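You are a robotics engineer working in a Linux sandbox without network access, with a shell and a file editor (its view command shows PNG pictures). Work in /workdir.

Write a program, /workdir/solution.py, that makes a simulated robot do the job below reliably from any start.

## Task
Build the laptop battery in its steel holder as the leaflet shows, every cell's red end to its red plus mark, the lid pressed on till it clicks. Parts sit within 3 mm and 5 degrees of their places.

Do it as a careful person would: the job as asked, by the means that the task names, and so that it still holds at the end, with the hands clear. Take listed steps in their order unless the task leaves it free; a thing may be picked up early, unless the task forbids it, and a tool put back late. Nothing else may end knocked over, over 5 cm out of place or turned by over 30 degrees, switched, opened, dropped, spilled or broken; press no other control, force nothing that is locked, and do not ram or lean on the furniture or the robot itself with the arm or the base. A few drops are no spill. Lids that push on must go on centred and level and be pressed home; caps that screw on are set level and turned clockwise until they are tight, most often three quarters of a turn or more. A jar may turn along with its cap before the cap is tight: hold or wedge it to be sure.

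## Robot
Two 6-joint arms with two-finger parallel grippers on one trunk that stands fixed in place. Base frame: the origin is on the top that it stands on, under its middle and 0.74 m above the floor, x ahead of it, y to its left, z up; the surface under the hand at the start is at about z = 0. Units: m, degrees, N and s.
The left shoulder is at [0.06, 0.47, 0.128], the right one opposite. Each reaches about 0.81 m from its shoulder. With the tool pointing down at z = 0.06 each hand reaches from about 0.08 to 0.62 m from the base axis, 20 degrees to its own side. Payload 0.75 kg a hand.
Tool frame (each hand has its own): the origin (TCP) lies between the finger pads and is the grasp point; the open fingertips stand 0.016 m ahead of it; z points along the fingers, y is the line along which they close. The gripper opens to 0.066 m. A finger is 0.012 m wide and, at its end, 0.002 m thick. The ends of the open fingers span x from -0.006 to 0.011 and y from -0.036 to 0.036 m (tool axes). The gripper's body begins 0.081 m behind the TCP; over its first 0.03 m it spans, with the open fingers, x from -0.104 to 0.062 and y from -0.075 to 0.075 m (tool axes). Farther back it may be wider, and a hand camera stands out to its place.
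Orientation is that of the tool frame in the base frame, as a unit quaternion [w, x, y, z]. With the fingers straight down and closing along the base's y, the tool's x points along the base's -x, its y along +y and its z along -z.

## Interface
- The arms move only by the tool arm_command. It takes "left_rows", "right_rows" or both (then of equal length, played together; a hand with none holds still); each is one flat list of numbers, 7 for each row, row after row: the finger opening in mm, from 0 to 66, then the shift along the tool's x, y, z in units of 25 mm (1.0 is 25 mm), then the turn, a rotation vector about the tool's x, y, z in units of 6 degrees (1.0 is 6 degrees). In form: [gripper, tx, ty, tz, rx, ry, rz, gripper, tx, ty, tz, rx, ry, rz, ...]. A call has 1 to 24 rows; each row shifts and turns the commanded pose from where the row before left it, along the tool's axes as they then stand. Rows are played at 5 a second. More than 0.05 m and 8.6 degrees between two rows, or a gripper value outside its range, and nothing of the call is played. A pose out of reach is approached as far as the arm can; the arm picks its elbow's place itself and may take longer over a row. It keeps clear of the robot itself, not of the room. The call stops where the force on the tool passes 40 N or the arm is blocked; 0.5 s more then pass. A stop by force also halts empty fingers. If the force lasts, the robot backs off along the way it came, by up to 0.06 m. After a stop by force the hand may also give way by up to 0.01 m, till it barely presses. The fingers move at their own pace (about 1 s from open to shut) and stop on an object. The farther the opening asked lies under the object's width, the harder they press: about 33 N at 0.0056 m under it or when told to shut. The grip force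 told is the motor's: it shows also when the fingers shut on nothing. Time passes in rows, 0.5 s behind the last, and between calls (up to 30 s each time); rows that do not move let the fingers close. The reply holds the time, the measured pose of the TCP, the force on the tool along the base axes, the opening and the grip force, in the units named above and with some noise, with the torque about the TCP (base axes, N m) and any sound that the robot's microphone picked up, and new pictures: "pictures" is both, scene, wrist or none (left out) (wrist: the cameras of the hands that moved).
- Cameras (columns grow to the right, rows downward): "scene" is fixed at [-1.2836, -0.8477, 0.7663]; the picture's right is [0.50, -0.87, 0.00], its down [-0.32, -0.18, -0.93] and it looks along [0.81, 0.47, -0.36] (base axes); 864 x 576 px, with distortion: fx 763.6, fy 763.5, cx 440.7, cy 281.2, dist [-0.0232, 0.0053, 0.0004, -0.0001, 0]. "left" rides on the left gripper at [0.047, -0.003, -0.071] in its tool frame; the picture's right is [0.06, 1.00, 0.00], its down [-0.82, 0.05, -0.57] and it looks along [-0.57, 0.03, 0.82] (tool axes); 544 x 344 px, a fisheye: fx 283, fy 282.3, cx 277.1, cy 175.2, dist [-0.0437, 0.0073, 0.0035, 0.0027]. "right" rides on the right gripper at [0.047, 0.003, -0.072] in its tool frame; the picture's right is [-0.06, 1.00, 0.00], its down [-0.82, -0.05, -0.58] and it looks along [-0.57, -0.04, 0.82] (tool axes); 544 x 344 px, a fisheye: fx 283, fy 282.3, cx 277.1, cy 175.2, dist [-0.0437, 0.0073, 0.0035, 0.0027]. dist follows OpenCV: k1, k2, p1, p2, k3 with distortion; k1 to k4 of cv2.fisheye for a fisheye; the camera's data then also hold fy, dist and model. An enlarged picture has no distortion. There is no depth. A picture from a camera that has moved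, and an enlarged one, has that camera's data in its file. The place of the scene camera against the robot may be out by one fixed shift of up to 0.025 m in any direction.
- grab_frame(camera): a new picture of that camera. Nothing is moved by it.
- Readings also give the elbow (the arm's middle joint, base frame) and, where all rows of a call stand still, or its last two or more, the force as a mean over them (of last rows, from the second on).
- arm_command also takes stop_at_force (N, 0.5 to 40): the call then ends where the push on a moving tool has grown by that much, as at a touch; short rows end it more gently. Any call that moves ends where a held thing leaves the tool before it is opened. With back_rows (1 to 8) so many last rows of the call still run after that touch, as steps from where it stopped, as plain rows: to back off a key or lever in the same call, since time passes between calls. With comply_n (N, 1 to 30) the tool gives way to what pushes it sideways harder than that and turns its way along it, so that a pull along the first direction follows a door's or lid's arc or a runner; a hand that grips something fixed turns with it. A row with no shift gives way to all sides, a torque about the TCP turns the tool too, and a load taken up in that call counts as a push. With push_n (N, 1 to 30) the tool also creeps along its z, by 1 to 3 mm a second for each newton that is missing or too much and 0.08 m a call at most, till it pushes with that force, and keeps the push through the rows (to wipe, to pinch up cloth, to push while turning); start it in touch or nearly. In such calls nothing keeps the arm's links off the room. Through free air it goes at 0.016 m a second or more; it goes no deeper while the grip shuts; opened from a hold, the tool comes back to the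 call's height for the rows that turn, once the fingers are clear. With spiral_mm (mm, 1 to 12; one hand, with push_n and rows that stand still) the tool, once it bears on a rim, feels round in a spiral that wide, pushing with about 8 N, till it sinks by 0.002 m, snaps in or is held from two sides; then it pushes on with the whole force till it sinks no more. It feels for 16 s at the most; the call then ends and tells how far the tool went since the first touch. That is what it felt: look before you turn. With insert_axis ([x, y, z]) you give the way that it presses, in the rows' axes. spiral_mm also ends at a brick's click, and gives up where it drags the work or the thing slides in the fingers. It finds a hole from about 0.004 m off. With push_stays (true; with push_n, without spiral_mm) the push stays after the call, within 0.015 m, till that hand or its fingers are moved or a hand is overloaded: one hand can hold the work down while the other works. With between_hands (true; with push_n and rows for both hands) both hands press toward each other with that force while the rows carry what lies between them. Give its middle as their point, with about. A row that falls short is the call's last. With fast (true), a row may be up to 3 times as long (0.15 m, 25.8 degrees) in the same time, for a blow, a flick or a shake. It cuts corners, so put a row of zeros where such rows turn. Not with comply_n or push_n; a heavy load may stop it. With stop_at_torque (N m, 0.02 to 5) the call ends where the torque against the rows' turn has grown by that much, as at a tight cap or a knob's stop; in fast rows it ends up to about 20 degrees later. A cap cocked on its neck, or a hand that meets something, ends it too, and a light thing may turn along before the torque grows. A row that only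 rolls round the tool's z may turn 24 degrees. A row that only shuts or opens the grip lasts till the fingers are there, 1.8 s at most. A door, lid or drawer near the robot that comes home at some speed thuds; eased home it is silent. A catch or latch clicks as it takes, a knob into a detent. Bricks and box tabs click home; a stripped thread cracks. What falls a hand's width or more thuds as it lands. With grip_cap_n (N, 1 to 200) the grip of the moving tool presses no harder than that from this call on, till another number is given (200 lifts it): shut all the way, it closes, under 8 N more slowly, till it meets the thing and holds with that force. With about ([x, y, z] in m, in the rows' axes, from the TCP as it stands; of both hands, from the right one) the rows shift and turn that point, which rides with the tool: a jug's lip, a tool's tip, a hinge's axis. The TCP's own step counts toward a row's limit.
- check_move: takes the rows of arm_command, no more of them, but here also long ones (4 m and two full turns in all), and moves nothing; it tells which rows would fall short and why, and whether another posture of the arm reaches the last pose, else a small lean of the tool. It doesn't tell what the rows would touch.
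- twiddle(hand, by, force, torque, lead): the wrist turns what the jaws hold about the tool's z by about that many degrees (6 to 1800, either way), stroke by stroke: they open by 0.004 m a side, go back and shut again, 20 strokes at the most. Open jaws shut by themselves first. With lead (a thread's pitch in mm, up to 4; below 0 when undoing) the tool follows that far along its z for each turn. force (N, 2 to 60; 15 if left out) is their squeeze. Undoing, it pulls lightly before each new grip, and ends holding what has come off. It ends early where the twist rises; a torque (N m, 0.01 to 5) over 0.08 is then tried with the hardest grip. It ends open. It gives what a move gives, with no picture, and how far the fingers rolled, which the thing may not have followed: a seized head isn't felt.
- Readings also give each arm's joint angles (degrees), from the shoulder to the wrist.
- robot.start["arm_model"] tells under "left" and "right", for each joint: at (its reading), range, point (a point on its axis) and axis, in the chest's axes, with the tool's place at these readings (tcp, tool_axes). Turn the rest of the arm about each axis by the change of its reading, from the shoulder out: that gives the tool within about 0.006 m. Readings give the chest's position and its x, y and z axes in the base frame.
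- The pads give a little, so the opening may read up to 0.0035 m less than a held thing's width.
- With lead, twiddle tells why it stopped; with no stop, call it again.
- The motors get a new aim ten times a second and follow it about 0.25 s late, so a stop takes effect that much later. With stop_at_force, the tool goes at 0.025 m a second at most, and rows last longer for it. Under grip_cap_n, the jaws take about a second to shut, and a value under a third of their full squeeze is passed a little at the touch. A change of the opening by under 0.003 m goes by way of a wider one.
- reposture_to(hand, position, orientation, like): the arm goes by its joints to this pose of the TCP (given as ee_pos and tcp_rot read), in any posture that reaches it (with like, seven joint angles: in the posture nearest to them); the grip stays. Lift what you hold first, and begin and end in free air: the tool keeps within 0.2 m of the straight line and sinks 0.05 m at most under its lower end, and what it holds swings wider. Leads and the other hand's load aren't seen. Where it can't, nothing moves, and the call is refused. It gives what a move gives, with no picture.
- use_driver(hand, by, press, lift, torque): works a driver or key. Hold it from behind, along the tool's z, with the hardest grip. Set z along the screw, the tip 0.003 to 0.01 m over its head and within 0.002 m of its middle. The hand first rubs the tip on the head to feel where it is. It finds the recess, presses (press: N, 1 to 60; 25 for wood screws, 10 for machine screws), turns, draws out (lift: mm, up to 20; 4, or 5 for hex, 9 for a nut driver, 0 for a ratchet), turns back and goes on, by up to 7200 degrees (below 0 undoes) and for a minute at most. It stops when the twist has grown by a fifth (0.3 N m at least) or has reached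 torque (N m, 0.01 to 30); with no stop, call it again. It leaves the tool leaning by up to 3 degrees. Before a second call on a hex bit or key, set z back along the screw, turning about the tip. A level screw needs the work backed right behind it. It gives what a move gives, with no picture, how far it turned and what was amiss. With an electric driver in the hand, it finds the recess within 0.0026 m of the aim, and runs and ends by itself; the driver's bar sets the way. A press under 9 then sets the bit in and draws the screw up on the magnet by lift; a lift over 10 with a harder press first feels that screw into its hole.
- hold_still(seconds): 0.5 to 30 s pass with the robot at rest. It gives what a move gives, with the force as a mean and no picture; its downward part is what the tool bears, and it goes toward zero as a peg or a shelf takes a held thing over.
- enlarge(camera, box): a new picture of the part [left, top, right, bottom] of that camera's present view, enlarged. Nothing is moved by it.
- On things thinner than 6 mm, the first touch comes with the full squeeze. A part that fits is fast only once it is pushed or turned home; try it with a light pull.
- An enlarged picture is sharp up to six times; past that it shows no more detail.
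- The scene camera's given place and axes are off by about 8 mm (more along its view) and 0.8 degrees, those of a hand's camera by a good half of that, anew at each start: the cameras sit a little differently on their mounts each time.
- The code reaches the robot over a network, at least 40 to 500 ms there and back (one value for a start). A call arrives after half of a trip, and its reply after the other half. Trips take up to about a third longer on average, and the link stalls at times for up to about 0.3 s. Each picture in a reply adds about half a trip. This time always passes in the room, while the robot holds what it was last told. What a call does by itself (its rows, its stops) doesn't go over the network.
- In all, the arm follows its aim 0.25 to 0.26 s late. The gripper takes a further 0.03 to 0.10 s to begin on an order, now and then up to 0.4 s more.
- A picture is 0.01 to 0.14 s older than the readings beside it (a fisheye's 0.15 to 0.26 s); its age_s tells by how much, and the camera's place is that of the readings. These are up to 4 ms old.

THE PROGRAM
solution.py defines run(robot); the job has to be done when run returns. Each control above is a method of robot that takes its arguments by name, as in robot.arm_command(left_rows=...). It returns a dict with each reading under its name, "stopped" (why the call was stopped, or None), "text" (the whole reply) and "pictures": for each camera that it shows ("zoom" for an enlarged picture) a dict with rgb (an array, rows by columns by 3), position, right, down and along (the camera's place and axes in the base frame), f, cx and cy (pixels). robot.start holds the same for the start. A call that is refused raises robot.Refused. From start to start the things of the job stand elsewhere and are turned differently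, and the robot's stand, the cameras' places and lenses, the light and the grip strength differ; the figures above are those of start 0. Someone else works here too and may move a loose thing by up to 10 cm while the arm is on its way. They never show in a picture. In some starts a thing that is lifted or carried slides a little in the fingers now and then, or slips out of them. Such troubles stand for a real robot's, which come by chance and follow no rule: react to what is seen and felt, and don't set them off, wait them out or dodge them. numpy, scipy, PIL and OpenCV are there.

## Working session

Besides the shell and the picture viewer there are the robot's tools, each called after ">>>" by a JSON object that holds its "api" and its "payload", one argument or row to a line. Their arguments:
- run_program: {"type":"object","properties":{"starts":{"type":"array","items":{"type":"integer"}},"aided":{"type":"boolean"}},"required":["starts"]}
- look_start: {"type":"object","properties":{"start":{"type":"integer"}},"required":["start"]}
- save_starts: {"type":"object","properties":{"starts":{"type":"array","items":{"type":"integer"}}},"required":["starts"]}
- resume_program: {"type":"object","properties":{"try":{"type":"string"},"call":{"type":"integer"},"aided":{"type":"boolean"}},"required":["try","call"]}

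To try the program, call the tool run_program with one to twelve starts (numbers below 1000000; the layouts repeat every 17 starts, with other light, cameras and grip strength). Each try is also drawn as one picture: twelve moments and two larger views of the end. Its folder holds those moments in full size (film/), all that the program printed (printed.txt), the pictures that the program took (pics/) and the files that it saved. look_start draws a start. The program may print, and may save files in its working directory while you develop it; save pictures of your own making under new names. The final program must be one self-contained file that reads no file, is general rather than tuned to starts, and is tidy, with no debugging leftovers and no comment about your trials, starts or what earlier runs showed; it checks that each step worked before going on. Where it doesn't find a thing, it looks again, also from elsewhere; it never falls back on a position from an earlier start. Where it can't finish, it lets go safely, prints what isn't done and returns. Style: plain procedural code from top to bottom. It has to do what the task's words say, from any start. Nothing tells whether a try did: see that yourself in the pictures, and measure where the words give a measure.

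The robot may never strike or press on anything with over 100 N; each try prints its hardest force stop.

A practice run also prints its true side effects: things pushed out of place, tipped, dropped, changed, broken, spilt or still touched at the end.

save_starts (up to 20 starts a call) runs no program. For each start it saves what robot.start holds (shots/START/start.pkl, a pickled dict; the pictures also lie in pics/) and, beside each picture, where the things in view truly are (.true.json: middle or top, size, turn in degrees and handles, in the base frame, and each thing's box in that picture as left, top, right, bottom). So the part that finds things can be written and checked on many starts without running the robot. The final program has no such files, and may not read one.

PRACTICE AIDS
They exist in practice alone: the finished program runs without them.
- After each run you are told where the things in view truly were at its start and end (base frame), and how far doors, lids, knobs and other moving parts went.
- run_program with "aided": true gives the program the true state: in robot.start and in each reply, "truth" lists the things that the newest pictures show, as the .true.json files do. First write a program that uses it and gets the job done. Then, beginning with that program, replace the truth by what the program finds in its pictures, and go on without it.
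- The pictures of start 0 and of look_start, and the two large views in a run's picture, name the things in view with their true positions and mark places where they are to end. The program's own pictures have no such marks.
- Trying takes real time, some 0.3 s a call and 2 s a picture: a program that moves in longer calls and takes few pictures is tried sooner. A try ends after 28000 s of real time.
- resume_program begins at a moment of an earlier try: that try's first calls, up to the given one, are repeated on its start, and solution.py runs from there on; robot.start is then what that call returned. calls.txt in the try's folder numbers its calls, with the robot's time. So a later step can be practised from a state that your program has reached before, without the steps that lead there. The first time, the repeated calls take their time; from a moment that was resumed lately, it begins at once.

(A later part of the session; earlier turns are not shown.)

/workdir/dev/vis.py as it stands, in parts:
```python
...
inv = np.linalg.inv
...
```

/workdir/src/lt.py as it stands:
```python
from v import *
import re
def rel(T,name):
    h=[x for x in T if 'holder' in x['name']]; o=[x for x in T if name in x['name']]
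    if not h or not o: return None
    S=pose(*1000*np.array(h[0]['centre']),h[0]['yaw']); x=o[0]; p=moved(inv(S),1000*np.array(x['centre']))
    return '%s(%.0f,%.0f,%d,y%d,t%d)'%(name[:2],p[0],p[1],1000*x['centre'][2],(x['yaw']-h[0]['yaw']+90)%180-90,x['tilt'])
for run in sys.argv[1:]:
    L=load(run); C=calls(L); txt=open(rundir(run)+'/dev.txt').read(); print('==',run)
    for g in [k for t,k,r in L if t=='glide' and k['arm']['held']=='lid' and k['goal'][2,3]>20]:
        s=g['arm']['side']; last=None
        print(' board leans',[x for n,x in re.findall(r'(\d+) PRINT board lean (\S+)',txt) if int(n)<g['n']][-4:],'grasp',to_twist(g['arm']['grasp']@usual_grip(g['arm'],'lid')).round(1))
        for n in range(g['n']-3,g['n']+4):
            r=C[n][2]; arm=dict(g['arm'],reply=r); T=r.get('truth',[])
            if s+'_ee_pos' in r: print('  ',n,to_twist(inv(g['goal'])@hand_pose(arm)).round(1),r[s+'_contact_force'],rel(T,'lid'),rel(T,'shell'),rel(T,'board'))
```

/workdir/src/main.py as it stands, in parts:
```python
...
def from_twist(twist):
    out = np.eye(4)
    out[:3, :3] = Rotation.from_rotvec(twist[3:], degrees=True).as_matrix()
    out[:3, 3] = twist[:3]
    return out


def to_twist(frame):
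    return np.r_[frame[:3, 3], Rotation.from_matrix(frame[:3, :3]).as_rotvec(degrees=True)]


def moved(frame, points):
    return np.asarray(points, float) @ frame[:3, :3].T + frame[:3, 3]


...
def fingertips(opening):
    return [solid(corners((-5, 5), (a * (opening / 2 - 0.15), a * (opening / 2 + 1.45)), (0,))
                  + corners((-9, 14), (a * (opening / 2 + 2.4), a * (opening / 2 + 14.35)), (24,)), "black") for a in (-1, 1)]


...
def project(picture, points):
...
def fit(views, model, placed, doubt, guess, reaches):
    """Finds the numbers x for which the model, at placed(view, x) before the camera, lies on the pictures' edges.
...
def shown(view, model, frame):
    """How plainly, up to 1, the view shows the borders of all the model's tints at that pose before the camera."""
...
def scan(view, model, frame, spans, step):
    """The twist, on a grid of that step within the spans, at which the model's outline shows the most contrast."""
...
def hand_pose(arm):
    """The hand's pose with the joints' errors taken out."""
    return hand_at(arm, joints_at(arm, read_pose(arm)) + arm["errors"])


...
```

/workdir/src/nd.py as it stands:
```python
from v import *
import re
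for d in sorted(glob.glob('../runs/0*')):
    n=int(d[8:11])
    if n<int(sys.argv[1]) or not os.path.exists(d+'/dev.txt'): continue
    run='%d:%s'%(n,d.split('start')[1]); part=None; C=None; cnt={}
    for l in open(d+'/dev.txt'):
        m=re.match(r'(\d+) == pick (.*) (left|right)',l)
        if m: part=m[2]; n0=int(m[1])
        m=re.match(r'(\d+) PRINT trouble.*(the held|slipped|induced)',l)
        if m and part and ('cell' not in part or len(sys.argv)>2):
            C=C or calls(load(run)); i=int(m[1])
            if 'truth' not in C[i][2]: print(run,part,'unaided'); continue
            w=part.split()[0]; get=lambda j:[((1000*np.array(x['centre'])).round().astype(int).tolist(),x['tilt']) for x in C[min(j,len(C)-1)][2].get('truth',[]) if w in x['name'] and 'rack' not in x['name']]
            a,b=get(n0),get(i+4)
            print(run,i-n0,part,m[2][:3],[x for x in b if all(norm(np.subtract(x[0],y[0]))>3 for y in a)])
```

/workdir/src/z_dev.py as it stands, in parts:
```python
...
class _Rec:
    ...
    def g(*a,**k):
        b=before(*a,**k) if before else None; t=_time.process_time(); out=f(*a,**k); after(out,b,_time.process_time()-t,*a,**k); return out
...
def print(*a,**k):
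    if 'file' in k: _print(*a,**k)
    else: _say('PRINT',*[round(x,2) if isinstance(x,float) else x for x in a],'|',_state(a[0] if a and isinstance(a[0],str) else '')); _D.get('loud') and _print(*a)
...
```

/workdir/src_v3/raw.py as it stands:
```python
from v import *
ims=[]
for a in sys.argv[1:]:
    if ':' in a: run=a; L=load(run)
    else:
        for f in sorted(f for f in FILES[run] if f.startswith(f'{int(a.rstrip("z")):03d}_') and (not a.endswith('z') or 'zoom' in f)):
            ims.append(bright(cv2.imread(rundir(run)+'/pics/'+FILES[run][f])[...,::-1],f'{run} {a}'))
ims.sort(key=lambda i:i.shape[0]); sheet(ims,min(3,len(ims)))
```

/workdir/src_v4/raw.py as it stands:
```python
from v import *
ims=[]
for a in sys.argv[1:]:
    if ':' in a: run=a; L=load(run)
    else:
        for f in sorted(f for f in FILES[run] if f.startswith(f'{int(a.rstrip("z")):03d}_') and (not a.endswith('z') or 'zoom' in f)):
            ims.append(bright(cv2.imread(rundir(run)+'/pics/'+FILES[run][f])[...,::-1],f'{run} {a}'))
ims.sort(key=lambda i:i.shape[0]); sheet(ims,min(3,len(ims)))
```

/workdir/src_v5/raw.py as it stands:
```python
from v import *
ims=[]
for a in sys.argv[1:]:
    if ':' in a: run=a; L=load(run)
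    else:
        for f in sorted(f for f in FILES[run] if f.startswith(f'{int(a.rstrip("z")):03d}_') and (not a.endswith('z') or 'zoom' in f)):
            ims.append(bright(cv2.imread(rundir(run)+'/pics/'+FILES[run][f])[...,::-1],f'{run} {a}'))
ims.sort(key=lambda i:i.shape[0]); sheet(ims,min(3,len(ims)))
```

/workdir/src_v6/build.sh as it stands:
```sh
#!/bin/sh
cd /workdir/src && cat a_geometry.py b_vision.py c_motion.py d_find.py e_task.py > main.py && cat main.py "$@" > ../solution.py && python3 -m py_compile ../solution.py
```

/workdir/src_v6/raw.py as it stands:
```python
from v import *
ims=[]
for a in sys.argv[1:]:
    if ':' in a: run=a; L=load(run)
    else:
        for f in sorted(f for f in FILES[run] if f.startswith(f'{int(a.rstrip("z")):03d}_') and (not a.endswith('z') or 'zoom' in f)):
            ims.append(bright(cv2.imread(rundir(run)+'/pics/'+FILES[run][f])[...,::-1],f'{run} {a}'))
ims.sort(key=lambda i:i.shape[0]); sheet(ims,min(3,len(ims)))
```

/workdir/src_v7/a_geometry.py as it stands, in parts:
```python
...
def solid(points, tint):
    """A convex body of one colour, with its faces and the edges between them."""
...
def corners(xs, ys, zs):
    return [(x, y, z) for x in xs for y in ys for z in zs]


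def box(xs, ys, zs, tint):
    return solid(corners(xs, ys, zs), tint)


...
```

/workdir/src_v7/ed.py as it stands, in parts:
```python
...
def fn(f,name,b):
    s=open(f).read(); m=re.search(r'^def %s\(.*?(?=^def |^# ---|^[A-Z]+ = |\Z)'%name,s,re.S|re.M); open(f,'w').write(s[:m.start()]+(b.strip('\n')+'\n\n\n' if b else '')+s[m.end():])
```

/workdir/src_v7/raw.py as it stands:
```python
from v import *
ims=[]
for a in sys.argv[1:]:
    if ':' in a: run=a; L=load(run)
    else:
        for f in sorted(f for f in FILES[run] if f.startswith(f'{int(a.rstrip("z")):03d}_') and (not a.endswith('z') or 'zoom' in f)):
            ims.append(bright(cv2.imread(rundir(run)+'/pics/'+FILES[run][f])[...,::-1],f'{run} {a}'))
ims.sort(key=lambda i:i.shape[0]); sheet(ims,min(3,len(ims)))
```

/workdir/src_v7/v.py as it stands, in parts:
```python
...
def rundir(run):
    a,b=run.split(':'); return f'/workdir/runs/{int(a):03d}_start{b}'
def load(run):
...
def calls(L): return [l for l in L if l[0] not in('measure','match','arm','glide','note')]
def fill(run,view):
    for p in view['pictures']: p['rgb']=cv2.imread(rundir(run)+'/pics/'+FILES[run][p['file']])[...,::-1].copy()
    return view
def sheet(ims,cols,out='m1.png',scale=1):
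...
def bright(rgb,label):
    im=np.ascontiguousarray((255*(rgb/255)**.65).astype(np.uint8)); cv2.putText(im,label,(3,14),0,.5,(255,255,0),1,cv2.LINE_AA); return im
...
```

```bash
cd /workdir/src; sed -i 's/i=int(m\[1\])$/i=min(int(m[1]),len(C)-1); n0=min(n0,i)/' nd.py; python3 -W ignore nd.py 36 | paste - -; grep "match\|PRINT" ../runs/043_start68/dev.txt | awk '$1>253' | head -44 | cut -c1-140 | grep -v "black\|green\|tan"; python3 -W ignore raw.py 43:68 143 149 151 205 207 199
```

```text
36:17 29 plate 1 ind [([154, -186, 7], 99)]	36:17 215 plate 1 the [([6, -219, 2], 90), ([187, -201, 14], 0)]
36:18 29 plate 1 ind [([4, 65, 2], 90)]	36:19 27 plate 1 ind [([188, -209, 7], 90)]
36:20 28 plate 1 ind [([166, -151, 2], 90)]	38:17 29 plate 1 ind [([142, -121, 2], 81), ([185, -200, 14], 0)]
38:18 28 plate 1 ind [([59, 175, 2], 90)]	38:19 27 plate 1 ind [([201, -172, 5], 111)]
38:20 28 plate 1 ind [([180, -197, 6], 99), ([216, -206, 14], 3)]	38:20 163 plate 1 the [([87, -111, 2], 90)]
40:46 27 plate 1 ind [([201, 22, 18], 147)]	40:47 28 plate 1 ind [([134, -14, 25], 85), ([194, -258, 14], 0)]
40:47 26 plate 2 ind [([146, -51, 25], 90)]	40:48 29 plate 1 ind [([209, 47, 2], 90)]
40:48 27 plate 2 ind [([164, -155, 9], 180)]	40:49 29 plate 1 ind [([162, 22, 16], 90)]
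40:49 293 plate 1 the [([180, -234, 2], 90)]	40:49 28 plate 2 ind [([155, -183, 2], 90)]
40:49 25 board ind [([170, -280, 5], 90)]	40:50 27 plate 1 ind [([211, -186, 2], 90)]
40:50 28 plate 2 ind [([227, -199, 4], 107)]	40:50 311 plate 2 the [([167, 18, 25], 89)]
40:50 25 board ind [([163, -202, 3], 90)]	40:50 103 board the [([221, 338, 181], 10)]
40:51 29 plate 1 ind [([99, -95, 2], 90)]	40:51 27 plate 2 ind [([170, -188, 11], 92)]
40:51 26 board ind [([162, -143, 12], 87)]	43:60 28 plate 1 ind [([187, 101, 2], 90)]
43:61 27 board ind [([186, -51, 26], 84)]	43:66 26 board ind [([172, -289, 3], 60)]
43:67 28 plate 1 ind [([177, -207, 4], 106)]	43:68 28 plate 1 ind [([127, -189, 9], 180)]
43:69 29 plate 2 ind [([204, 119, 2], 90)]	43:74 28 plate 1 ind [([183, -240, 4], 85), ([225, -269, 14], 0)]
308 PRINT trouble plate 1 was not gripped | 
324 match ('pale',) [(0.32, 199, -40, 105), (0.32, -13, 112, 123), (0.28, 186, -185, 29)] 0.4s
330 PRINT fallen_plate 0.58 [214. -49.   9.   0.   0. 106.] [ 0.01 -0.4   0.92] | 
337 PRINT fallen_plate 0.52 [-25. 105.   8.   0.   0. 129.] [0.15 0.62 0.77] | 
351 match ('pale',) [(0.43, 91, 292, 180), (0.36, 169, 282, 0), (0.36, 94, 225, 81)] 0.4s
358 PRINT fallen_plate 0.24 [102. 302.  10.   0.   0. 176.] [0.03 0.85 0.53] | 
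364 PRINT fallen_plate 0.38 [171. 289.   6.   0.   0.  -9.] [ 0.13 -0.19  0.97] | 
370 PRINT fallen_plate 0.32 [ 97. 209.  -7.   0.   0.  81.] [-0.36  0.66  0.67] | 
427 PRINT trouble plate 1 was not gripped | 
443 match ('pale',) [(0.51, -16, 115, 126), (0.29, -21, 102, 59), (0.29, -1, 112, 180)] 0.3s
450 PRINT fallen_plate 0.49 [-19.  97.  20.   0.   0. 129.] [0.28 0.65 0.71] | 
464 match ('pale',) [(0.46, -21, -117, -138), (0.41, 94, 227, 89), (0.39, 91, 292, 180)] 0.3s
472 PRINT fallen_plate 0.33 [ -27. -124.   26.   -0.   -0. -139.] [0.07 0.69 0.72] | 
478 PRINT fallen_plate 0.28 [ 98. 209.  -8.   0.   0.  88.] [-0.42  0.66  0.63] | 
484 PRINT fallen_plate 0.21 [ 99. 305.  12.   0.   0. 176.] [-0.02  0.94  0.35] | 
```

View /workdir/pics/m1.png

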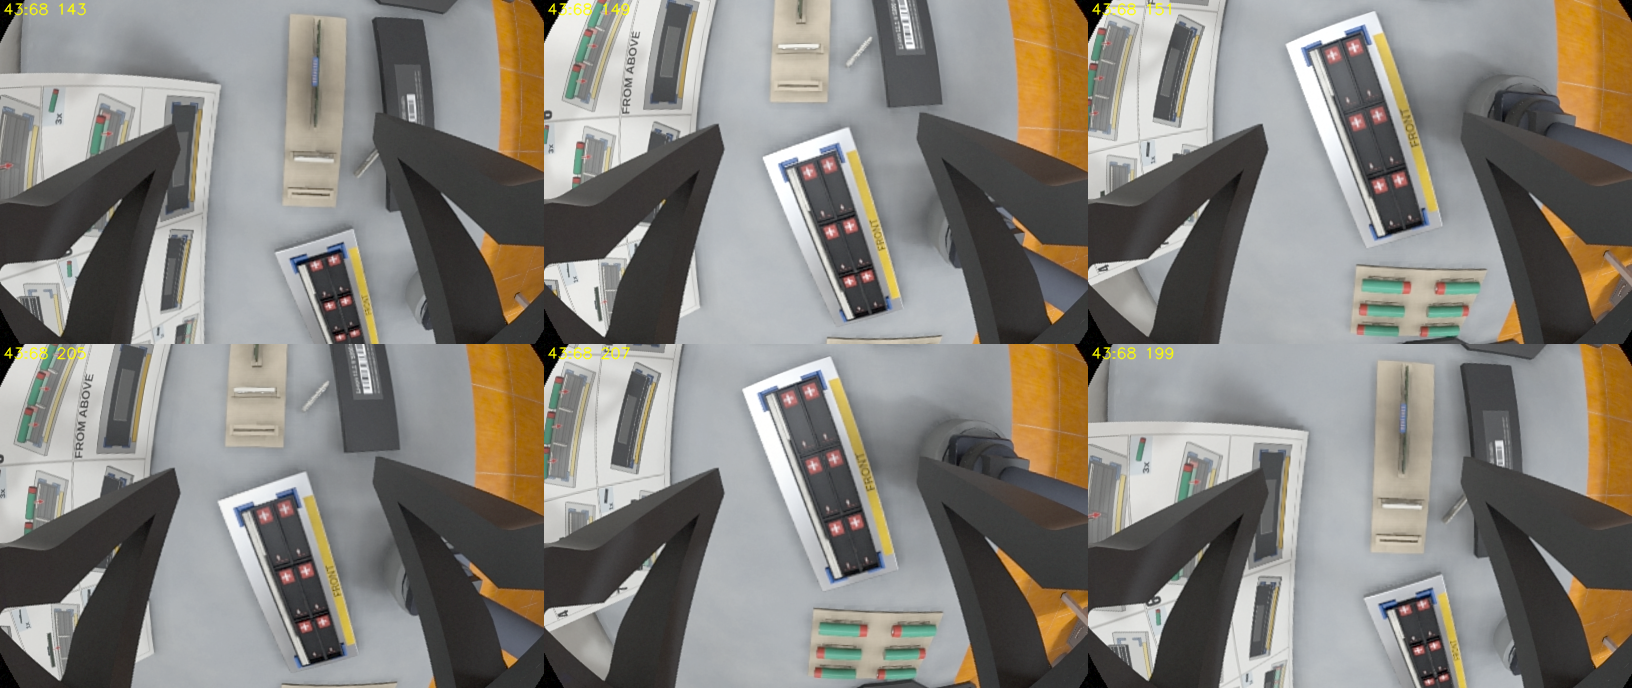

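```bash
cd /workdir/src; cat pt.py; python3 -W ignore pt.py 43:61 43:64 43:67 43:69 43:74 | cut -c1-150
```

```text
import sys; A=sys.argv[1:]; sys.argv[1:]=[]
from lt import *
for run in A:
    L=load(run); C=calls(L); print('==',run)
    g=[k for t,k,r in L if t=='glide'][-1]; s=g['arm']['side']
    for n in range(g['n']-1,g['n']+7):
        r=C[n][2]; arm=dict(g['arm'],reply=r); T=r.get('truth',[])
        print('  ',n,C[n][1].get('push_n',''),to_twist(inv(g['goal'])@hand_pose(arm))[:3].round(1),r[s+'_contact_force'],rel(T,'lid'),rel(T,'shell'),rel(T,'board'),str(r.get('heard',''))[:10])
== 43:61
   1819  [-0.4  0.1  1.3] [0.4, -1.1, 2.5] li(-0,-1,29,y0,t0) sh(1,-0,18,y0,t0) bo(0,21,22,y0,t0) 
   1820  [ 0.  -0.1  1.2] [-0.1, -1.7, 3.7] li(-0,-1,29,y0,t0) sh(-0,-0,18,y0,t0) bo(0,21,22,y0,t0) 
   1821 10 [ 0.8 -0.3  1. ] [1.3, -1.3, 12.2] li(-1,0,29,y0,t0) sh(-0,-0,18,y0,t0) bo(0,21,22,y0,t0) 
   1822 19 [ 0.3 -0.4  0.4] [0.4, 0.3, 21.4] li(-0,-0,28,y0,t0) sh(-0,-0,18,y0,t0) bo(0,21,22,y0,t0) snap
   1823 8 [ 0.2 -0.3  0.4] [0.3, -0.9, 10.2] li(-0,-0,28,y0,t0) sh(-0,-0,18,y0,t0) bo(0,21,22,y0,t0) 
   1824 1 [ 0.1 -0.3  0.2] [0.5, -3.7, 2.5] li(-0,-0,28,y0,t0) sh(-0,-0,18,y0,t0) bo(0,21,22,y0,t1) 
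   1825  [ 0.2 -0.3  0.2] [-0.2, -3.4, 2.3] li(-0,-0,28,y0,t0) sh(-0,-0,18,y0,t0) bo(0,21,22,y0,t1) 
   1826  [ 0.2 -0.2  0.2] [-0.6, -3.3, 0.3] li(-0,-0,28,y0,t0) sh(-0,-0,18,y0,t0) bo(0,21,22,y0,t1) 
== 43:64
   1804  [-0.3  0.1  3.7] [0.0, 1.0, 0.6] li(1,0,29,y0,t0) sh(1,0,18,y0,t0) bo(0,21,22,y0,t1) 
   1805  [0.3 0.  1.9] [0.4, 1.1, 2.8] li(1,0,29,y0,t0) sh(1,0,18,y0,t0) bo(0,21,22,y0,t1) 
   1806 10 [0.6 0.3 1.7] [1.0, 1.6, 11.5] li(0,-1,29,y0,t0) sh(1,0,18,y0,t0) bo(0,21,22,y0,t3) 
   1807 19 [0.  0.2 0.9] [0.5, 3.7, 22.4] li(1,0,28,y0,t0) sh(1,0,18,y0,t0) bo(0,21,22,y0,t2) snap
   1808 8 [-0.1  0.4  0.8] [1.3, 1.9, 9.9] li(1,-1,28,y0,t0) sh(1,-1,18,y0,t0) bo(0,21,22,y0,t2) 
   1809 1 [-0.8  0.5  0.7] [-0.7, -3.5, 1.9] li(1,-1,28,y0,t0) sh(1,-1,18,y0,t0) bo(0,21,22,y0,t2) 
   1810  [-0.8  0.5  0.7] [0.2, -2.9, 1.7] li(1,-1,28,y0,t0) sh(1,-1,18,y0,t0) bo(0,21,22,y0,t2) 
   1811  [-1.4  0.5  0.7] [-0.1, -2.0, 1.3] li(1,-1,28,y0,t0) sh(1,-1,18,y0,t0) bo(0,21,22,y0,t2) 
== 43:67
   1808  [-0.3 -0.2  1.6] [0.3, -0.3, 2.5] li(-1,-0,29,y0,t0) sh(0,0,18,y0,t0) bo(-1,22,22,y0,t1) 
   1809  [-0.2 -0.3  1.5] [-0.7, -1.8, 4.5] li(-1,-0,29,y0,t0) sh(0,0,18,y0,t0) bo(-1,22,22,y0,t1) 
   1810 10 [ 0.3 -0.2  1.4] [-0.2, -1.4, 11.9] li(-1,-0,29,y0,t0) sh(-1,-0,18,y0,t0) bo(-1,22,22,y0,t1) 
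   1811 19 [-0.3 -0.3  0.5] [-0.3, 1.0, 20.7] li(-1,-0,28,y0,t0) sh(-1,-0,18,y0,t0) bo(-1,22,22,y0,t1) snap
   1812 8 [-0.4 -0.3  0.5] [-0.8, -1.7, 10.7] li(0,0,28,y0,t0) sh(-1,-0,18,y0,t0) bo(-1,22,22,y0,t2) 
   1813 1 [-0.7 -0.1  0.6] [0.0, -2.3, 2.5] li(0,0,28,y0,t0) sh(0,0,18,y0,t0) bo(-1,22,22,y0,t2) 
   1814  [-0.6 -0.1  0.6] [-0.3, -3.8, 2.4] li(0,0,28,y0,t0) sh(0,0,18,y0,t0) bo(-1,22,22,y0,t2) 
   1815  [-0.5 -0.1  0.6] [-0.4, -3.0, 0.5] li(0,0,28,y0,t0) sh(0,0,18,y0,t0) bo(-1,22,22,y0,t2) 
== 43:69
   1758  [1.8 0.4 2.3] [0.0, 0.8, 0.6] li(0,0,29,y0,t0) sh(0,0,18,y0,t0) bo(0,23,22,y0,t3) 
   1759  [1.5 0.2 1.9] [0.7, -2.0, 8.1] li(0,0,29,y0,t0) sh(0,0,18,y0,t0) bo(0,23,22,y0,t3) 
   1760 10 [1.8 0.2 1.9] [1.0, -2.4, 10.6] li(0,0,29,y0,t0) sh(0,0,18,y0,t0) bo(0,23,22,y0,t3) 
   1761 19 [1.7 0.1 0.6] [0.7, -4.8, 20.6] li(0,0,28,y0,t0) sh(0,0,18,y0,t0) bo(0,23,22,y0,t3) snap
   1762 8 [1.6 0.  0.7] [0.2, -2.2, 9.3] li(0,0,28,y0,t0) sh(0,0,18,y0,t0) bo(0,23,22,y0,t3) 
   1763 1 [ 0.7 -0.2  0.8] [-0.7, 1.1, 2.8] li(-0,1,28,y0,t0) sh(-0,1,18,y0,t0) bo(0,23,22,y0,t4) 
   1764  [ 0.4 -0.4  0.8] [-1.8, 1.7, 1.9] li(-0,1,28,y0,t0) sh(-0,1,18,y0,t0) bo(0,23,22,y0,t4) 
   1765  [ 0.4 -0.4  0.7] [-1.2, 2.2, 1.8] li(-0,1,28,y0,t0) sh(-0,1,18,y0,t0) bo(0,23,22,y0,t4) 
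== 43:74
   1552  [1.2 0.1 1.9] [0.2, -0.2, 0.9] li(-0,-1,29,y0,t0) sh(-0,-1,18,y0,t0) bo(-0,21,22,y0,t2) 
   1553  [1.4 0.1 1.4] [0.0, 0.2, 5.7] li(-0,-1,29,y0,t0) sh(-0,-1,18,y0,t0) bo(-0,21,22,y0,t3) 
   1554 10 [1.6 0.1 1.3] [0.0, 2.5, 10.8] li(-0,-1,29,y0,t0) sh(-0,-1,18,y0,t0) bo(-0,21,22,y0,t3) 
   1555 19 [1.2 0.3 0.6] [0.8, 3.3, 21.4] li(-0,-1,28,y0,t0) sh(-0,-1,18,y0,t0) bo(-0,21,22,y0,t3) snap
   1556 8 [0.8 0.3 0.5] [0.1, 0.2, 9.1] li(-0,-1,28,y0,t0) sh(-0,-1,18,y0,t0) bo(-0,21,22,y0,t3) 
   1557 1 [0.2 0.5 0.4] [-1.0, -1.1, 1.8] li(-0,-1,28,y0,t0) sh(-0,-1,18,y0,t0) bo(-0,21,22,y0,t3) 
   1558  [0.3 0.5 0.4] [-0.6, -1.5, 2.2] li(-0,-1,28,y0,t0) sh(-0,-1,18,y0,t0) bo(-0,21,22,y0,t3) 
   1559  [0.2 0.5 0.4] [-0.9, -2.1, 1.4] li(-0,-1,28,y0,t0) sh(-0,-1,18,y0,t0) bo(-0,21,22,y0,t3) 
```

```bash
cd /workdir/src; for s in 61 64 67 69 74; do grep "lid release\|TRIAL\|lid seated" ../runs/043_start$s/dev.txt | sed 's/PRINT //; s/\.0\b//g; s/  */ /g; s/lid seated.*\] \([-0-9.]*\) |.*/S\1/; s/lid release//' | awk '{ $1=""; printf "%s", $0; if ($0 ~ /TRIAL/) printf "\n"}' | sed 's/TRIAL//; s/\[0, 0, //g; s/, \[(29, 0)\]//' | cut -c1-150; echo; done
```

```text
 -0.3 -0.3 0.18 8.2 | (1,1,z36,t0) S1.9  first (0])
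 -0.2 0.3 0.02 9.2 | (1,-0,z37,t1) S1.9  26 0] (0])
 0.1 0.4 0.07 6.8 | (1,1,z34,t1) S2  29 1] (1])
 -0.1 0.3 -0.09 8.3 | (1,-0,z36,t1) S1.9  54 2] (2])
 -0.2 0.4 -0.02 6.9 | (1,-0,z34,t2) S2.1  43 2] (2])
 -0.4 -0.4 0.06 9.5 | (1,1,z37,t0) S2.2  25 1] (1])
 -0 0.1 -0.04 9.4 | (1,1,z37,t1) S2.1  27 1] (0])
 S0.9

 -0.5 -0.5 0.1 9 | (1,0,z35,t1) S1.2  first (1])
 0.4 0.2 -0.02 8.6 | (3,-1,z36,t1) S10.6 0.3 0.3 -0 7.2 | (3,0,z35,t0) S3.2  194 0] (1], [(30, 1)])
 -0.3 0.4 -0.08 9.2 | (2,-1,z37,t1) S1.5  46 1] (4])
 0 0.3 -0.23 9.7 | (1,-1,z37,t2) S1.6  133 0] (1])
 0.1 0.1 0.09 8.9 | (2,0,z36,t1) S1.5  54 1] (1])
 S1.8

 -0.1 0.1 -0.19 9.3 | (0,-1,z36,t0) S1.2  first (2])
 -0.4 0.1 0.16 9.5 | (0,-1,z37,t1) S1.3  25 2] (2])
 0.5 0.3 0.09 8.1 | (-1,-0,z36,t0) S1  49 1] (1])
 -0.3 0.2 -0.14 8.7 | (0,0,z36,t2) S1.4  25 2] (2])
 -0.3 0.1 -0.1 8.5 | (0,-1,z36,t0) S1.2  49 0] (0])
 S0.1

 0.3 -0.2 -0.13 8.2 | (-0,1,z36,t0) S1.9  first (0])
 0.3 -0.4 0.02 9.1 | (1,2,z36,t1) S2.2  55 1] (2])
 -0.1 -0.1 -0.11 7.4 | (1,1,z35,t2) S2.2  29 2] (2])
 -0.3 -0.4 -0.07 7.6 | (1,1,z35,t1) S2.2  45 2] (2])
 -0.1 -0 0.02 9.6 | (1,1,z37,t1) S2.3  24 0] (0])
 0.2 -0.3 -0.07 7.7 | (1,1,z35,t2) S2.1  29 1] (2])
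 -0 -0.2 -0.18 8.9 | (1,1,z36,t1) S1.8  66 2] (3])
 S0.8

 -0.3 0.3 -0.01 9.3 | (1,-1,z37,t1) S2.7  first (1])
 -0.5 -0.3 -0.14 8.2 | (1,-0,z36,t1) S2.9  29 2] (2])
 -0 0.3 -0.01 9.4 | (1,-1,z37,t1) S2.7  46 2] (3])
 -0 0.4 0.05 8.7 | (1,-1,z36,t1) S2.8  28 0] (7])
 0.3 0.3 0.02 8.9 | (1,-1,z37,t1) S2.4  46 0] (0])
 0.5 0.2 0.12 9.1 | (-0,-1,z37,t1) S2.4  28 1] (1])
 0.3 0.2 -0.04 7 | (-0,-1,z35,t1) S2.1  28 2] (2])
 S1.5
```

```bash
cd /workdir/src; cat > lr.py <<'E'
import sys; A=sys.argv[1:]; sys.argv[1:]=[]
from lt import *
run=A[0]; L=load(run); C=calls(L); txt=open(rundir(run)+'/dev.txt').read()
ns=[int(n) for n in re.findall(r'(\d+) PRINT lid release',txt)]
for i in A[1:]:
    n1=ns[int(i)]; g=[k for t,k,r in L if t=='glide' and k['n']<=n1][-1]; s=g['arm']['side']
    for n in range(g['n']-1,n1+4):
        r=C[n][2]; arm=dict(g['arm'],reply=r); T=r.get('truth',[])
        if s+'_ee_pos' in r: print('  ',n,'*'*(n==n1),to_twist(inv(g['goal'])@hand_pose(arm)).round(1),r[s+'_contact_force'],rel(T,'lid'),rel(T,'shell'),rel(T,'board'))
E
python3 -W ignore lr.py 43:74 3;  python3 -W ignore lr.py 43:64 3
```

```text
   1293  [-0.5  0.9 12.  -0.3 -0.1  0. ] [0.3, -1.0, 0.5] li(1,-1,40,y1,t1) sh(-1,0,18,y1,t0) bo(-1,21,23,y1,t0)
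   1294  [-0.1  0.9 11.8 -0.4 -0.2  0. ] [0.0, -0.7, -0.9] li(1,-1,39,y1,t1) sh(-1,0,18,y1,t0) bo(-1,21,23,y1,t0)
   1295  [ 0.1  0.7 11.7 -0.4 -0.2  0. ] [-0.4, -0.7, -0.2] li(1,-1,39,y1,t1) sh(-1,0,18,y1,t0) bo(-1,21,23,y1,t0)
   1296  [ 0.5  0.2 11.5 -0.5 -0.2  0. ] [0.1, 0.4, 0.3] li(-0,-1,39,y1,t1) sh(-1,0,18,y1,t0) bo(-1,21,23,y1,t0)
   1297  [ 0.3  0.3 10.4 -0.5 -0.4  0. ] [-0.5, 0.4, 0.8] li(-0,-1,38,y1,t1) sh(-1,0,18,y1,t0) bo(-1,21,23,y1,t0)
   1298  [ 0.2  0.5  9.4 -0.5 -0.4  0. ] [-0.2, 0.3, 0.8] li(1,-1,37,y1,t1) sh(-1,0,18,y1,t0) bo(-1,21,23,y1,t0)
   1299  [ 0.3  0.5  9.  -0.5 -0.4  0. ] [0.6, 0.8, 0.3] li(1,-1,37,y1,t1) sh(-1,0,18,y1,t0) bo(-1,21,23,y1,t0)
   1300 * [-0.   0.4  8.7 -0.5 -0.4  0. ] [-0.1, 0.6, 1.0] li(1,-1,36,y1,t1) sh(-1,0,18,y1,t0) bo(-1,21,23,y1,t0)
   1301  [-1.5 -0.3  7.2 -0.7  0.2  0. ] [0.7, -1.1, 0.7] li(-1,0,29,y1,t0) sh(-1,0,18,y1,t0) bo(-1,22,22,y1,t7)
   1302  [-1.3  0.3  7.1 -0.5  0.1  0. ] [0.6, -0.3, 0.0] li(-1,0,29,y1,t0) sh(-1,0,18,y1,t0) bo(-1,22,22,y1,t7)
   1303  [-1.5  0.6  6.9 -0.5  0.1  0. ] [0.4, -0.2, 0.4] li(-1,0,29,y1,t0) sh(-1,0,18,y1,t0) bo(-1,22,22,y1,t7)
   1482  [-1.7  1.1 11.2  0.3  0.  -0. ] [-0.6, -2.3, -0.8] li(3,-1,39,y0,t0) sh(1,0,18,y0,t0) bo(-0,22,22,y0,t2)
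   1483  [-1.8  1.  11.4  0.3  0.  -0. ] [-0.8, -1.2, -1.2] li(3,-1,39,y0,t0) sh(1,0,18,y0,t0) bo(-0,22,22,y0,t2)
   1484  [-0.6  1.  13.5  0.4 -0.1 -0. ] [-0.9, -2.7, -1.3] li(2,-1,41,y0,t0) sh(1,0,18,y0,t0) bo(-0,22,22,y0,t2)
   1485  [ 0.1 -1.1 14.3 -0.3 -0.3  0.1] [0.2, -3.0, -1.4] li(2,1,42,y0,t0) sh(1,0,18,y0,t0) bo(-0,22,22,y0,t2)
   1486  [ 0.3 -1.1 14.4 -0.3 -0.3  0.1] [0.1, -2.9, -0.7] li(2,1,42,y0,t0) sh(1,0,18,y0,t0) bo(-0,22,22,y0,t2)
   1487  [ 2.6  0.6 14.2  0.1 -0.9 -0. ] [-0.5, 0.2, 1.0] li(-1,-0,42,y0,t1) sh(1,0,18,y0,t0) bo(-0,22,22,y0,t2)
   1488  [ 2.9  0.3 13.6  0.2 -1.  -0. ] [0.0, 1.9, -0.5] li(-1,-0,41,y0,t1) sh(1,0,18,y0,t0) bo(-0,22,22,y0,t2)
   1489  [ 1.1  0.4 11.   0.2 -0.8  0. ] [0.4, 4.1, -0.5] li(1,0,38,y0,t1) sh(1,0,18,y0,t0) bo(-0,22,22,y0,t2)
   1490 * [-0.3  0.4  9.2  0.1 -0.6 -0.1] [0.8, 2.3, -0.2] li(2,-1,37,y0,t1) sh(1,0,18,y0,t0) bo(-0,22,22,y0,t2)
   1491  [-1.8  1.1  9.4  0.4 -0.2 -0.1] [0.1, -0.4, -0.7] li(1,0,29,y0,t0) sh(1,0,18,y0,t0) bo(-0,22,22,y0,t4)
   1492  [-1.4  0.7 10.9  0.3 -0.1 -0.1] [-0.2, -1.1, -1.8] li(1,0,29,y0,t0) sh(1,0,18,y0,t0) bo(-0,22,22,y0,t4)
   1493  [-1.2  0.7 11.2  0.3 -0.3 -0.1] [-0.6, -1.8, -0.5] li(1,0,29,y0,t0) sh(1,0,18,y0,t0) bo(-0,22,22,y0,t4)
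```

```bash
cd /workdir/src; cp -r /workdir/src /workdir/src_v8; cat ed.py build.sh; cat > ms.py <<'E'
from v import *
ims=[]
for run,ns in (('43:68',(149,151,161)),('43:62',(1524,1573)),('43:63',None)):
    L=load(run)
    V=[k['view'] for t,k,r in L if t=='measure']+[v for t,k,r in L if t=='match' for v in k['views']]
    if ns is None: ns=[min((v for v in V if v['hand'][2,3]<80),key=lambda v:norm(v['hand'][:2,3]))['pictures'][0]['file'].split('_')[0]]
    for n in ns:
        v=[v for v in V if v['pictures'][0]['file'].startswith('%03d_'%int(n))]
        if not v: continue
        v=fill(run,v[0]); p=v['pictures'][0]; im=bright(p['rgb'],f'{run} {n}'); a=np.radians(np.arange(0,360,6))
        for r,z,c in ((50,0,(255,0,0)),(50,35,(0,255,0)),(40,100,(0,255,255))):
            for q in project(p,moved(inv(v['camera']),np.c_[r*np.cos(a),r*np.sin(a),0*a+z])): cv2.circle(im,tuple(np.round(q).astype(int)),1,c,-1)
        ims.append(im)
sheet(ims,3)
E
python3 -W ignore ms.py
```

```text
import re
def sub(f,a,b):
    s=open(f).read(); assert s.count(a)==1,(f,a,s.count(a)); open(f,'w').write(s.replace(a,b))
def fn(f,name,b):
    s=open(f).read(); m=re.search(r'^def %s\(.*?(?=^def |^# ---|^[A-Z]+ = |\Z)'%name,s,re.S|re.M); open(f,'w').write(s[:m.start()]+(b.strip('\n')+'\n\n\n' if b else '')+s[m.end():])
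#!/bin/sh
cd /workdir/src && cat a_geometry.py b_vision.py c_motion.py d_find.py e_task.py f_fallen.py g_job.py > main.py && cat main.py "$@" > ../solution.py && python3 -m py_compile ../solution.py
```

View /workdir/pics/m1.png

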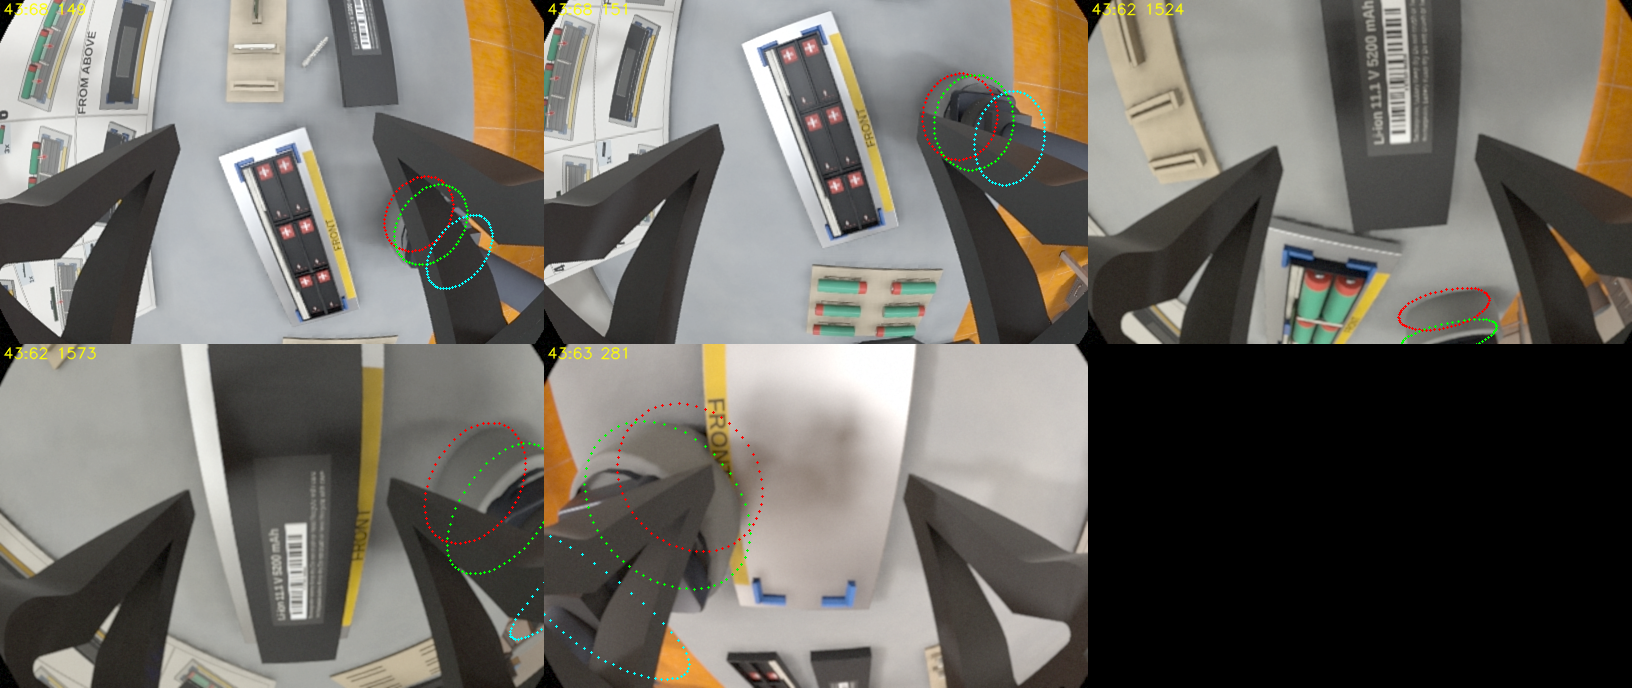

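```bash
cd /workdir/src; cat > ff.py <<'E'
from v import *
for d in sorted(glob.glob('../runs/04[13]*')):
    run='%d:%s'%(int(d[8:11]),d.split('start')[1]); L=load(run); C=calls(L); A={k['side']:k for t,k,r in L[:4] if t=='arm'}; out=[]
    for n in range(1,50):
        if C[n][0]=='enlarge':
            s=C[n][1]['camera']; arm=A[s]
            view=fill(run,dict(pictures=[C[n-1][2]['pictures'][s],C[n][2]['pictures']['zoom']],others=[]))
            model, frame = [(np.eye(4), fingertips(66))], inv(arm["eye"])
            guess = scan(view, model, frame, (16, 16, 18, 0, 0, 0), 1.3)
            x=fit([view], model, lambda _, x: frame @ from_twist(x), (8, 8, 8, 0.3, 0.3, 0.3), guess, (4, 3, 2))
            out.append('%s%d %.2f %s'%(s[0],n,shown(view,model,frame@from_twist(x)),x[:3].round(1)))
    print(run,*out)
E
python3 -W ignore ff.py
```

```text
41:34 l8 0.64 [ 1.7  0.2 -0.3] r34 0.67 [-4.1  2.   1.3]
41:38 l9 0.64 [-1.  -4.2  2. ] r35 0.73 [-5.7 -5.2 11.5]
41:41 l9 0.68 [-5.  -0.5 -0. ] r35 0.62 [-4.3  1.1  1. ]
41:42 l8 0.67 [-2.5 -0.4 -0.1] r33 0.68 [-3.8 -3.5 -2.7]
41:44 l9 0.63 [ 4.7 -4.6 -6.2] r35 0.69 [-4.5  0.9 -0.6]
41:52 l8 0.71 [-4.2  0.   4. ] r34 0.67 [ 1.7 -2.6 -1.2]
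41:53 l9 0.65 [-3.   0.3  3.1] r34 0.69 [-4.4  1.1  2.2]
41:54 l9 0.64 [ 3.1 -1.6 -3.9] r35 0.63 [-7.3 -0.   9.4]
41:55 l9 0.68 [-3.1  2.5 -2.8] r35 0.62 [-2.7  1.2  1.7]
41:56 l8 0.63 [-3.8 -2.9  9. ] r33 0.70 [-5.2 -3.6  2.2]
41:57 l8 0.62 [ 4.3  3.1 -4.2] r33 0.64 [ 3.1 -4.9 -1.1]
41:58 l9 0.68 [-1.6  1.7  1.9] r35 0.62 [ 0.2  2.3 -2.6]
43:60 l8 0.68 [-2.1 -2.1 -0.5] r34 0.69 [0.6 1.7 6.3]
43:61 l8 0.65 [-2.9 -6.2  1.4] r34 0.69 [-4.3  0.7  0.7]
43:62 l9 0.61 [-1.1 -0.1 -0.3] r34 0.69 [1.  3.9 9.6]
43:63 l9 0.64 [-3.  -4.6  5.3] r34 0.66 [-0.9 -2.2 -3.6]
43:64 l9 0.59 [-1.4  2.4 -7. ] l13 0.61 [-1.4  2.3 -7. ] r36 0.63 [ 3.3 -1.6 -5.7]
43:65 l9 0.64 [ 5.1 -1.9 -4.2] r35 0.64 [-4.5  0.1  5. ]
43:66 l8 0.62 [ 5.3 -3.4 -7.5] r34 0.63 [-9.3  3.6  1.5]
43:67 l9 0.60 [ 1.9  0.8 -3.2] r34 0.70 [-6.7  1.1  2.7]
43:68 l9 0.66 [-6.3 -0.1 10. ] r35 0.70 [-5.2 -1.3  6.3]
43:69 l8 0.63 [ 3.9 -7.5  2.4] r34 0.67 [-0.3 -5.   0.1]
43:70 l9 0.59 [ 0.4 -2.2 -3.8] l13 0.65 [ 0.4 -2.2 -3.8] l22 0.48 [-3.3 -5.3  6.5] l26 0.53 [ 0.4 -2.2 -3.8] l35 0.49 [-3.3 -5.2  6.5] l39 0.54 [ 0.4 -2.2 -3.9] l48 0.49 [-3.2 -5.3  6.6]
43:74 l8 0.58 [-2.5  4.6 -8.2] l12 0.56 [-2.5  4.5 -8. ] l16 0.60 [-2.6  4.5 -8. ] r38 0.67 [-3.6 -3.2 -3.4]
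```

```bash
cd /workdir/src; python3 - <<'E'
from ed import *
fn('a_geometry.py','fingertips','''
def fingertips(opening):
    return [solid(corners((-5, 5), (a * (opening / 2 - 0.15), a * (opening / 2 + 1.45)), (0,))
                  + corners((-9, 14), (a * (opening / 2 + 2.4), a * (opening / 2 + 14.35)), (24,)), "black") for a in (-1, 1)] \\
        + [box((-9.5, 14.5), (a * (opening / 2 + 2), a * (opening / 2 + 15)), (24, 25), "hidden") for a in (-1, 1)]
''')
E
./build.sh; python3 -W ignore ff.py | cut -c1-200
```

```text
41:34 l8 0.98 [ 1.7  0.2 -0.4] r34 0.98 [-4.1  2.   1.3]
41:38 l9 0.99 [-1.  -4.2  1.9] r35 1.00 [-5.7 -5.2 11.5]
41:41 l9 1.00 [-5.  -0.5 -0. ] r35 0.93 [-4.3  1.1  1. ]
41:42 l8 0.98 [-2.5 -0.4 -0.1] r33 1.00 [-3.8 -3.5 -2.7]
41:44 l9 1.00 [ 4.7 -4.6 -6.2] r35 1.00 [-4.5  0.9 -0.6]
41:52 l8 1.00 [-4.2  0.   4. ] r34 1.00 [ 1.7 -2.6 -1.2]
41:53 l9 0.95 [-3.   0.3  3.1] r34 1.00 [-4.4  1.1  2.2]
41:54 l9 1.00 [ 3.1 -1.6 -3.9] r35 0.90 [-7.3 -0.   9.4]
41:55 l9 1.00 [-3.1  2.5 -2.8] r35 0.93 [-2.7  1.2  1.7]
41:56 l8 0.90 [-3.8 -2.9  9. ] r33 1.00 [-5.2 -3.6  2.2]
41:57 l8 0.99 [ 4.3  3.1 -4.2] r33 1.00 [ 3.1 -4.9 -1.1]
41:58 l9 1.00 [-1.6  1.7  1.9] r35 0.96 [ 0.2  2.3 -2.6]
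43:60 l8 1.00 [-2.1 -2.1 -0.5] r34 1.00 [0.6 1.7 6.3]
43:61 l8 1.00 [-2.9 -6.2  1.4] r34 1.00 [-4.3  0.7  0.7]
43:62 l9 0.91 [-1.1 -0.1 -0.3] r34 1.00 [1.  3.9 9.6]
43:63 l9 0.95 [-3.  -4.7  5.3] r34 1.00 [-0.9 -2.2 -3.6]
43:64 l9 0.92 [-1.4  2.4 -7. ] l13 0.96 [-1.4  2.3 -7. ] r36 1.00 [ 3.3 -1.6 -5.7]
43:65 l9 1.00 [ 5.1 -1.9 -4.2] r35 0.91 [-4.5  0.1  5. ]
43:66 l8 1.00 [ 5.3 -3.4 -7.5] r34 0.94 [-9.3  3.6  1.5]
43:67 l9 0.91 [ 1.9  0.8 -3.2] r34 1.00 [-6.7  1.1  2.7]
43:68 l9 0.94 [-6.3 -0.1 10. ] r35 0.98 [-5.2 -1.3  6.3]
43:69 l8 1.00 [ 3.9 -7.5  2.3] r34 1.00 [-0.3 -5.   0.1]
43:70 l9 0.92 [ 0.4 -2.2 -3.8] l13 1.00 [ 0.4 -2.2 -3.8] l22 0.74 [ 0.4 -2.2 -3.8] l26 0.86 [ 0.4 -2.2 -3.8] l35 0.76 [ 0.4 -2.2 -3.8] l39 0.85 [ 0.4 -2.2 -3.9] l48 0.74 [ 0.4 -2.2 -3.8]
43:74 l8 0.94 [-2.5  4.6 -8.2] l12 0.93 [-2.5  4.5 -8. ] l16 0.99 [-2.6  4.5 -8. ] r38 1.00 [-3.6 -3.2 -3.4]
```

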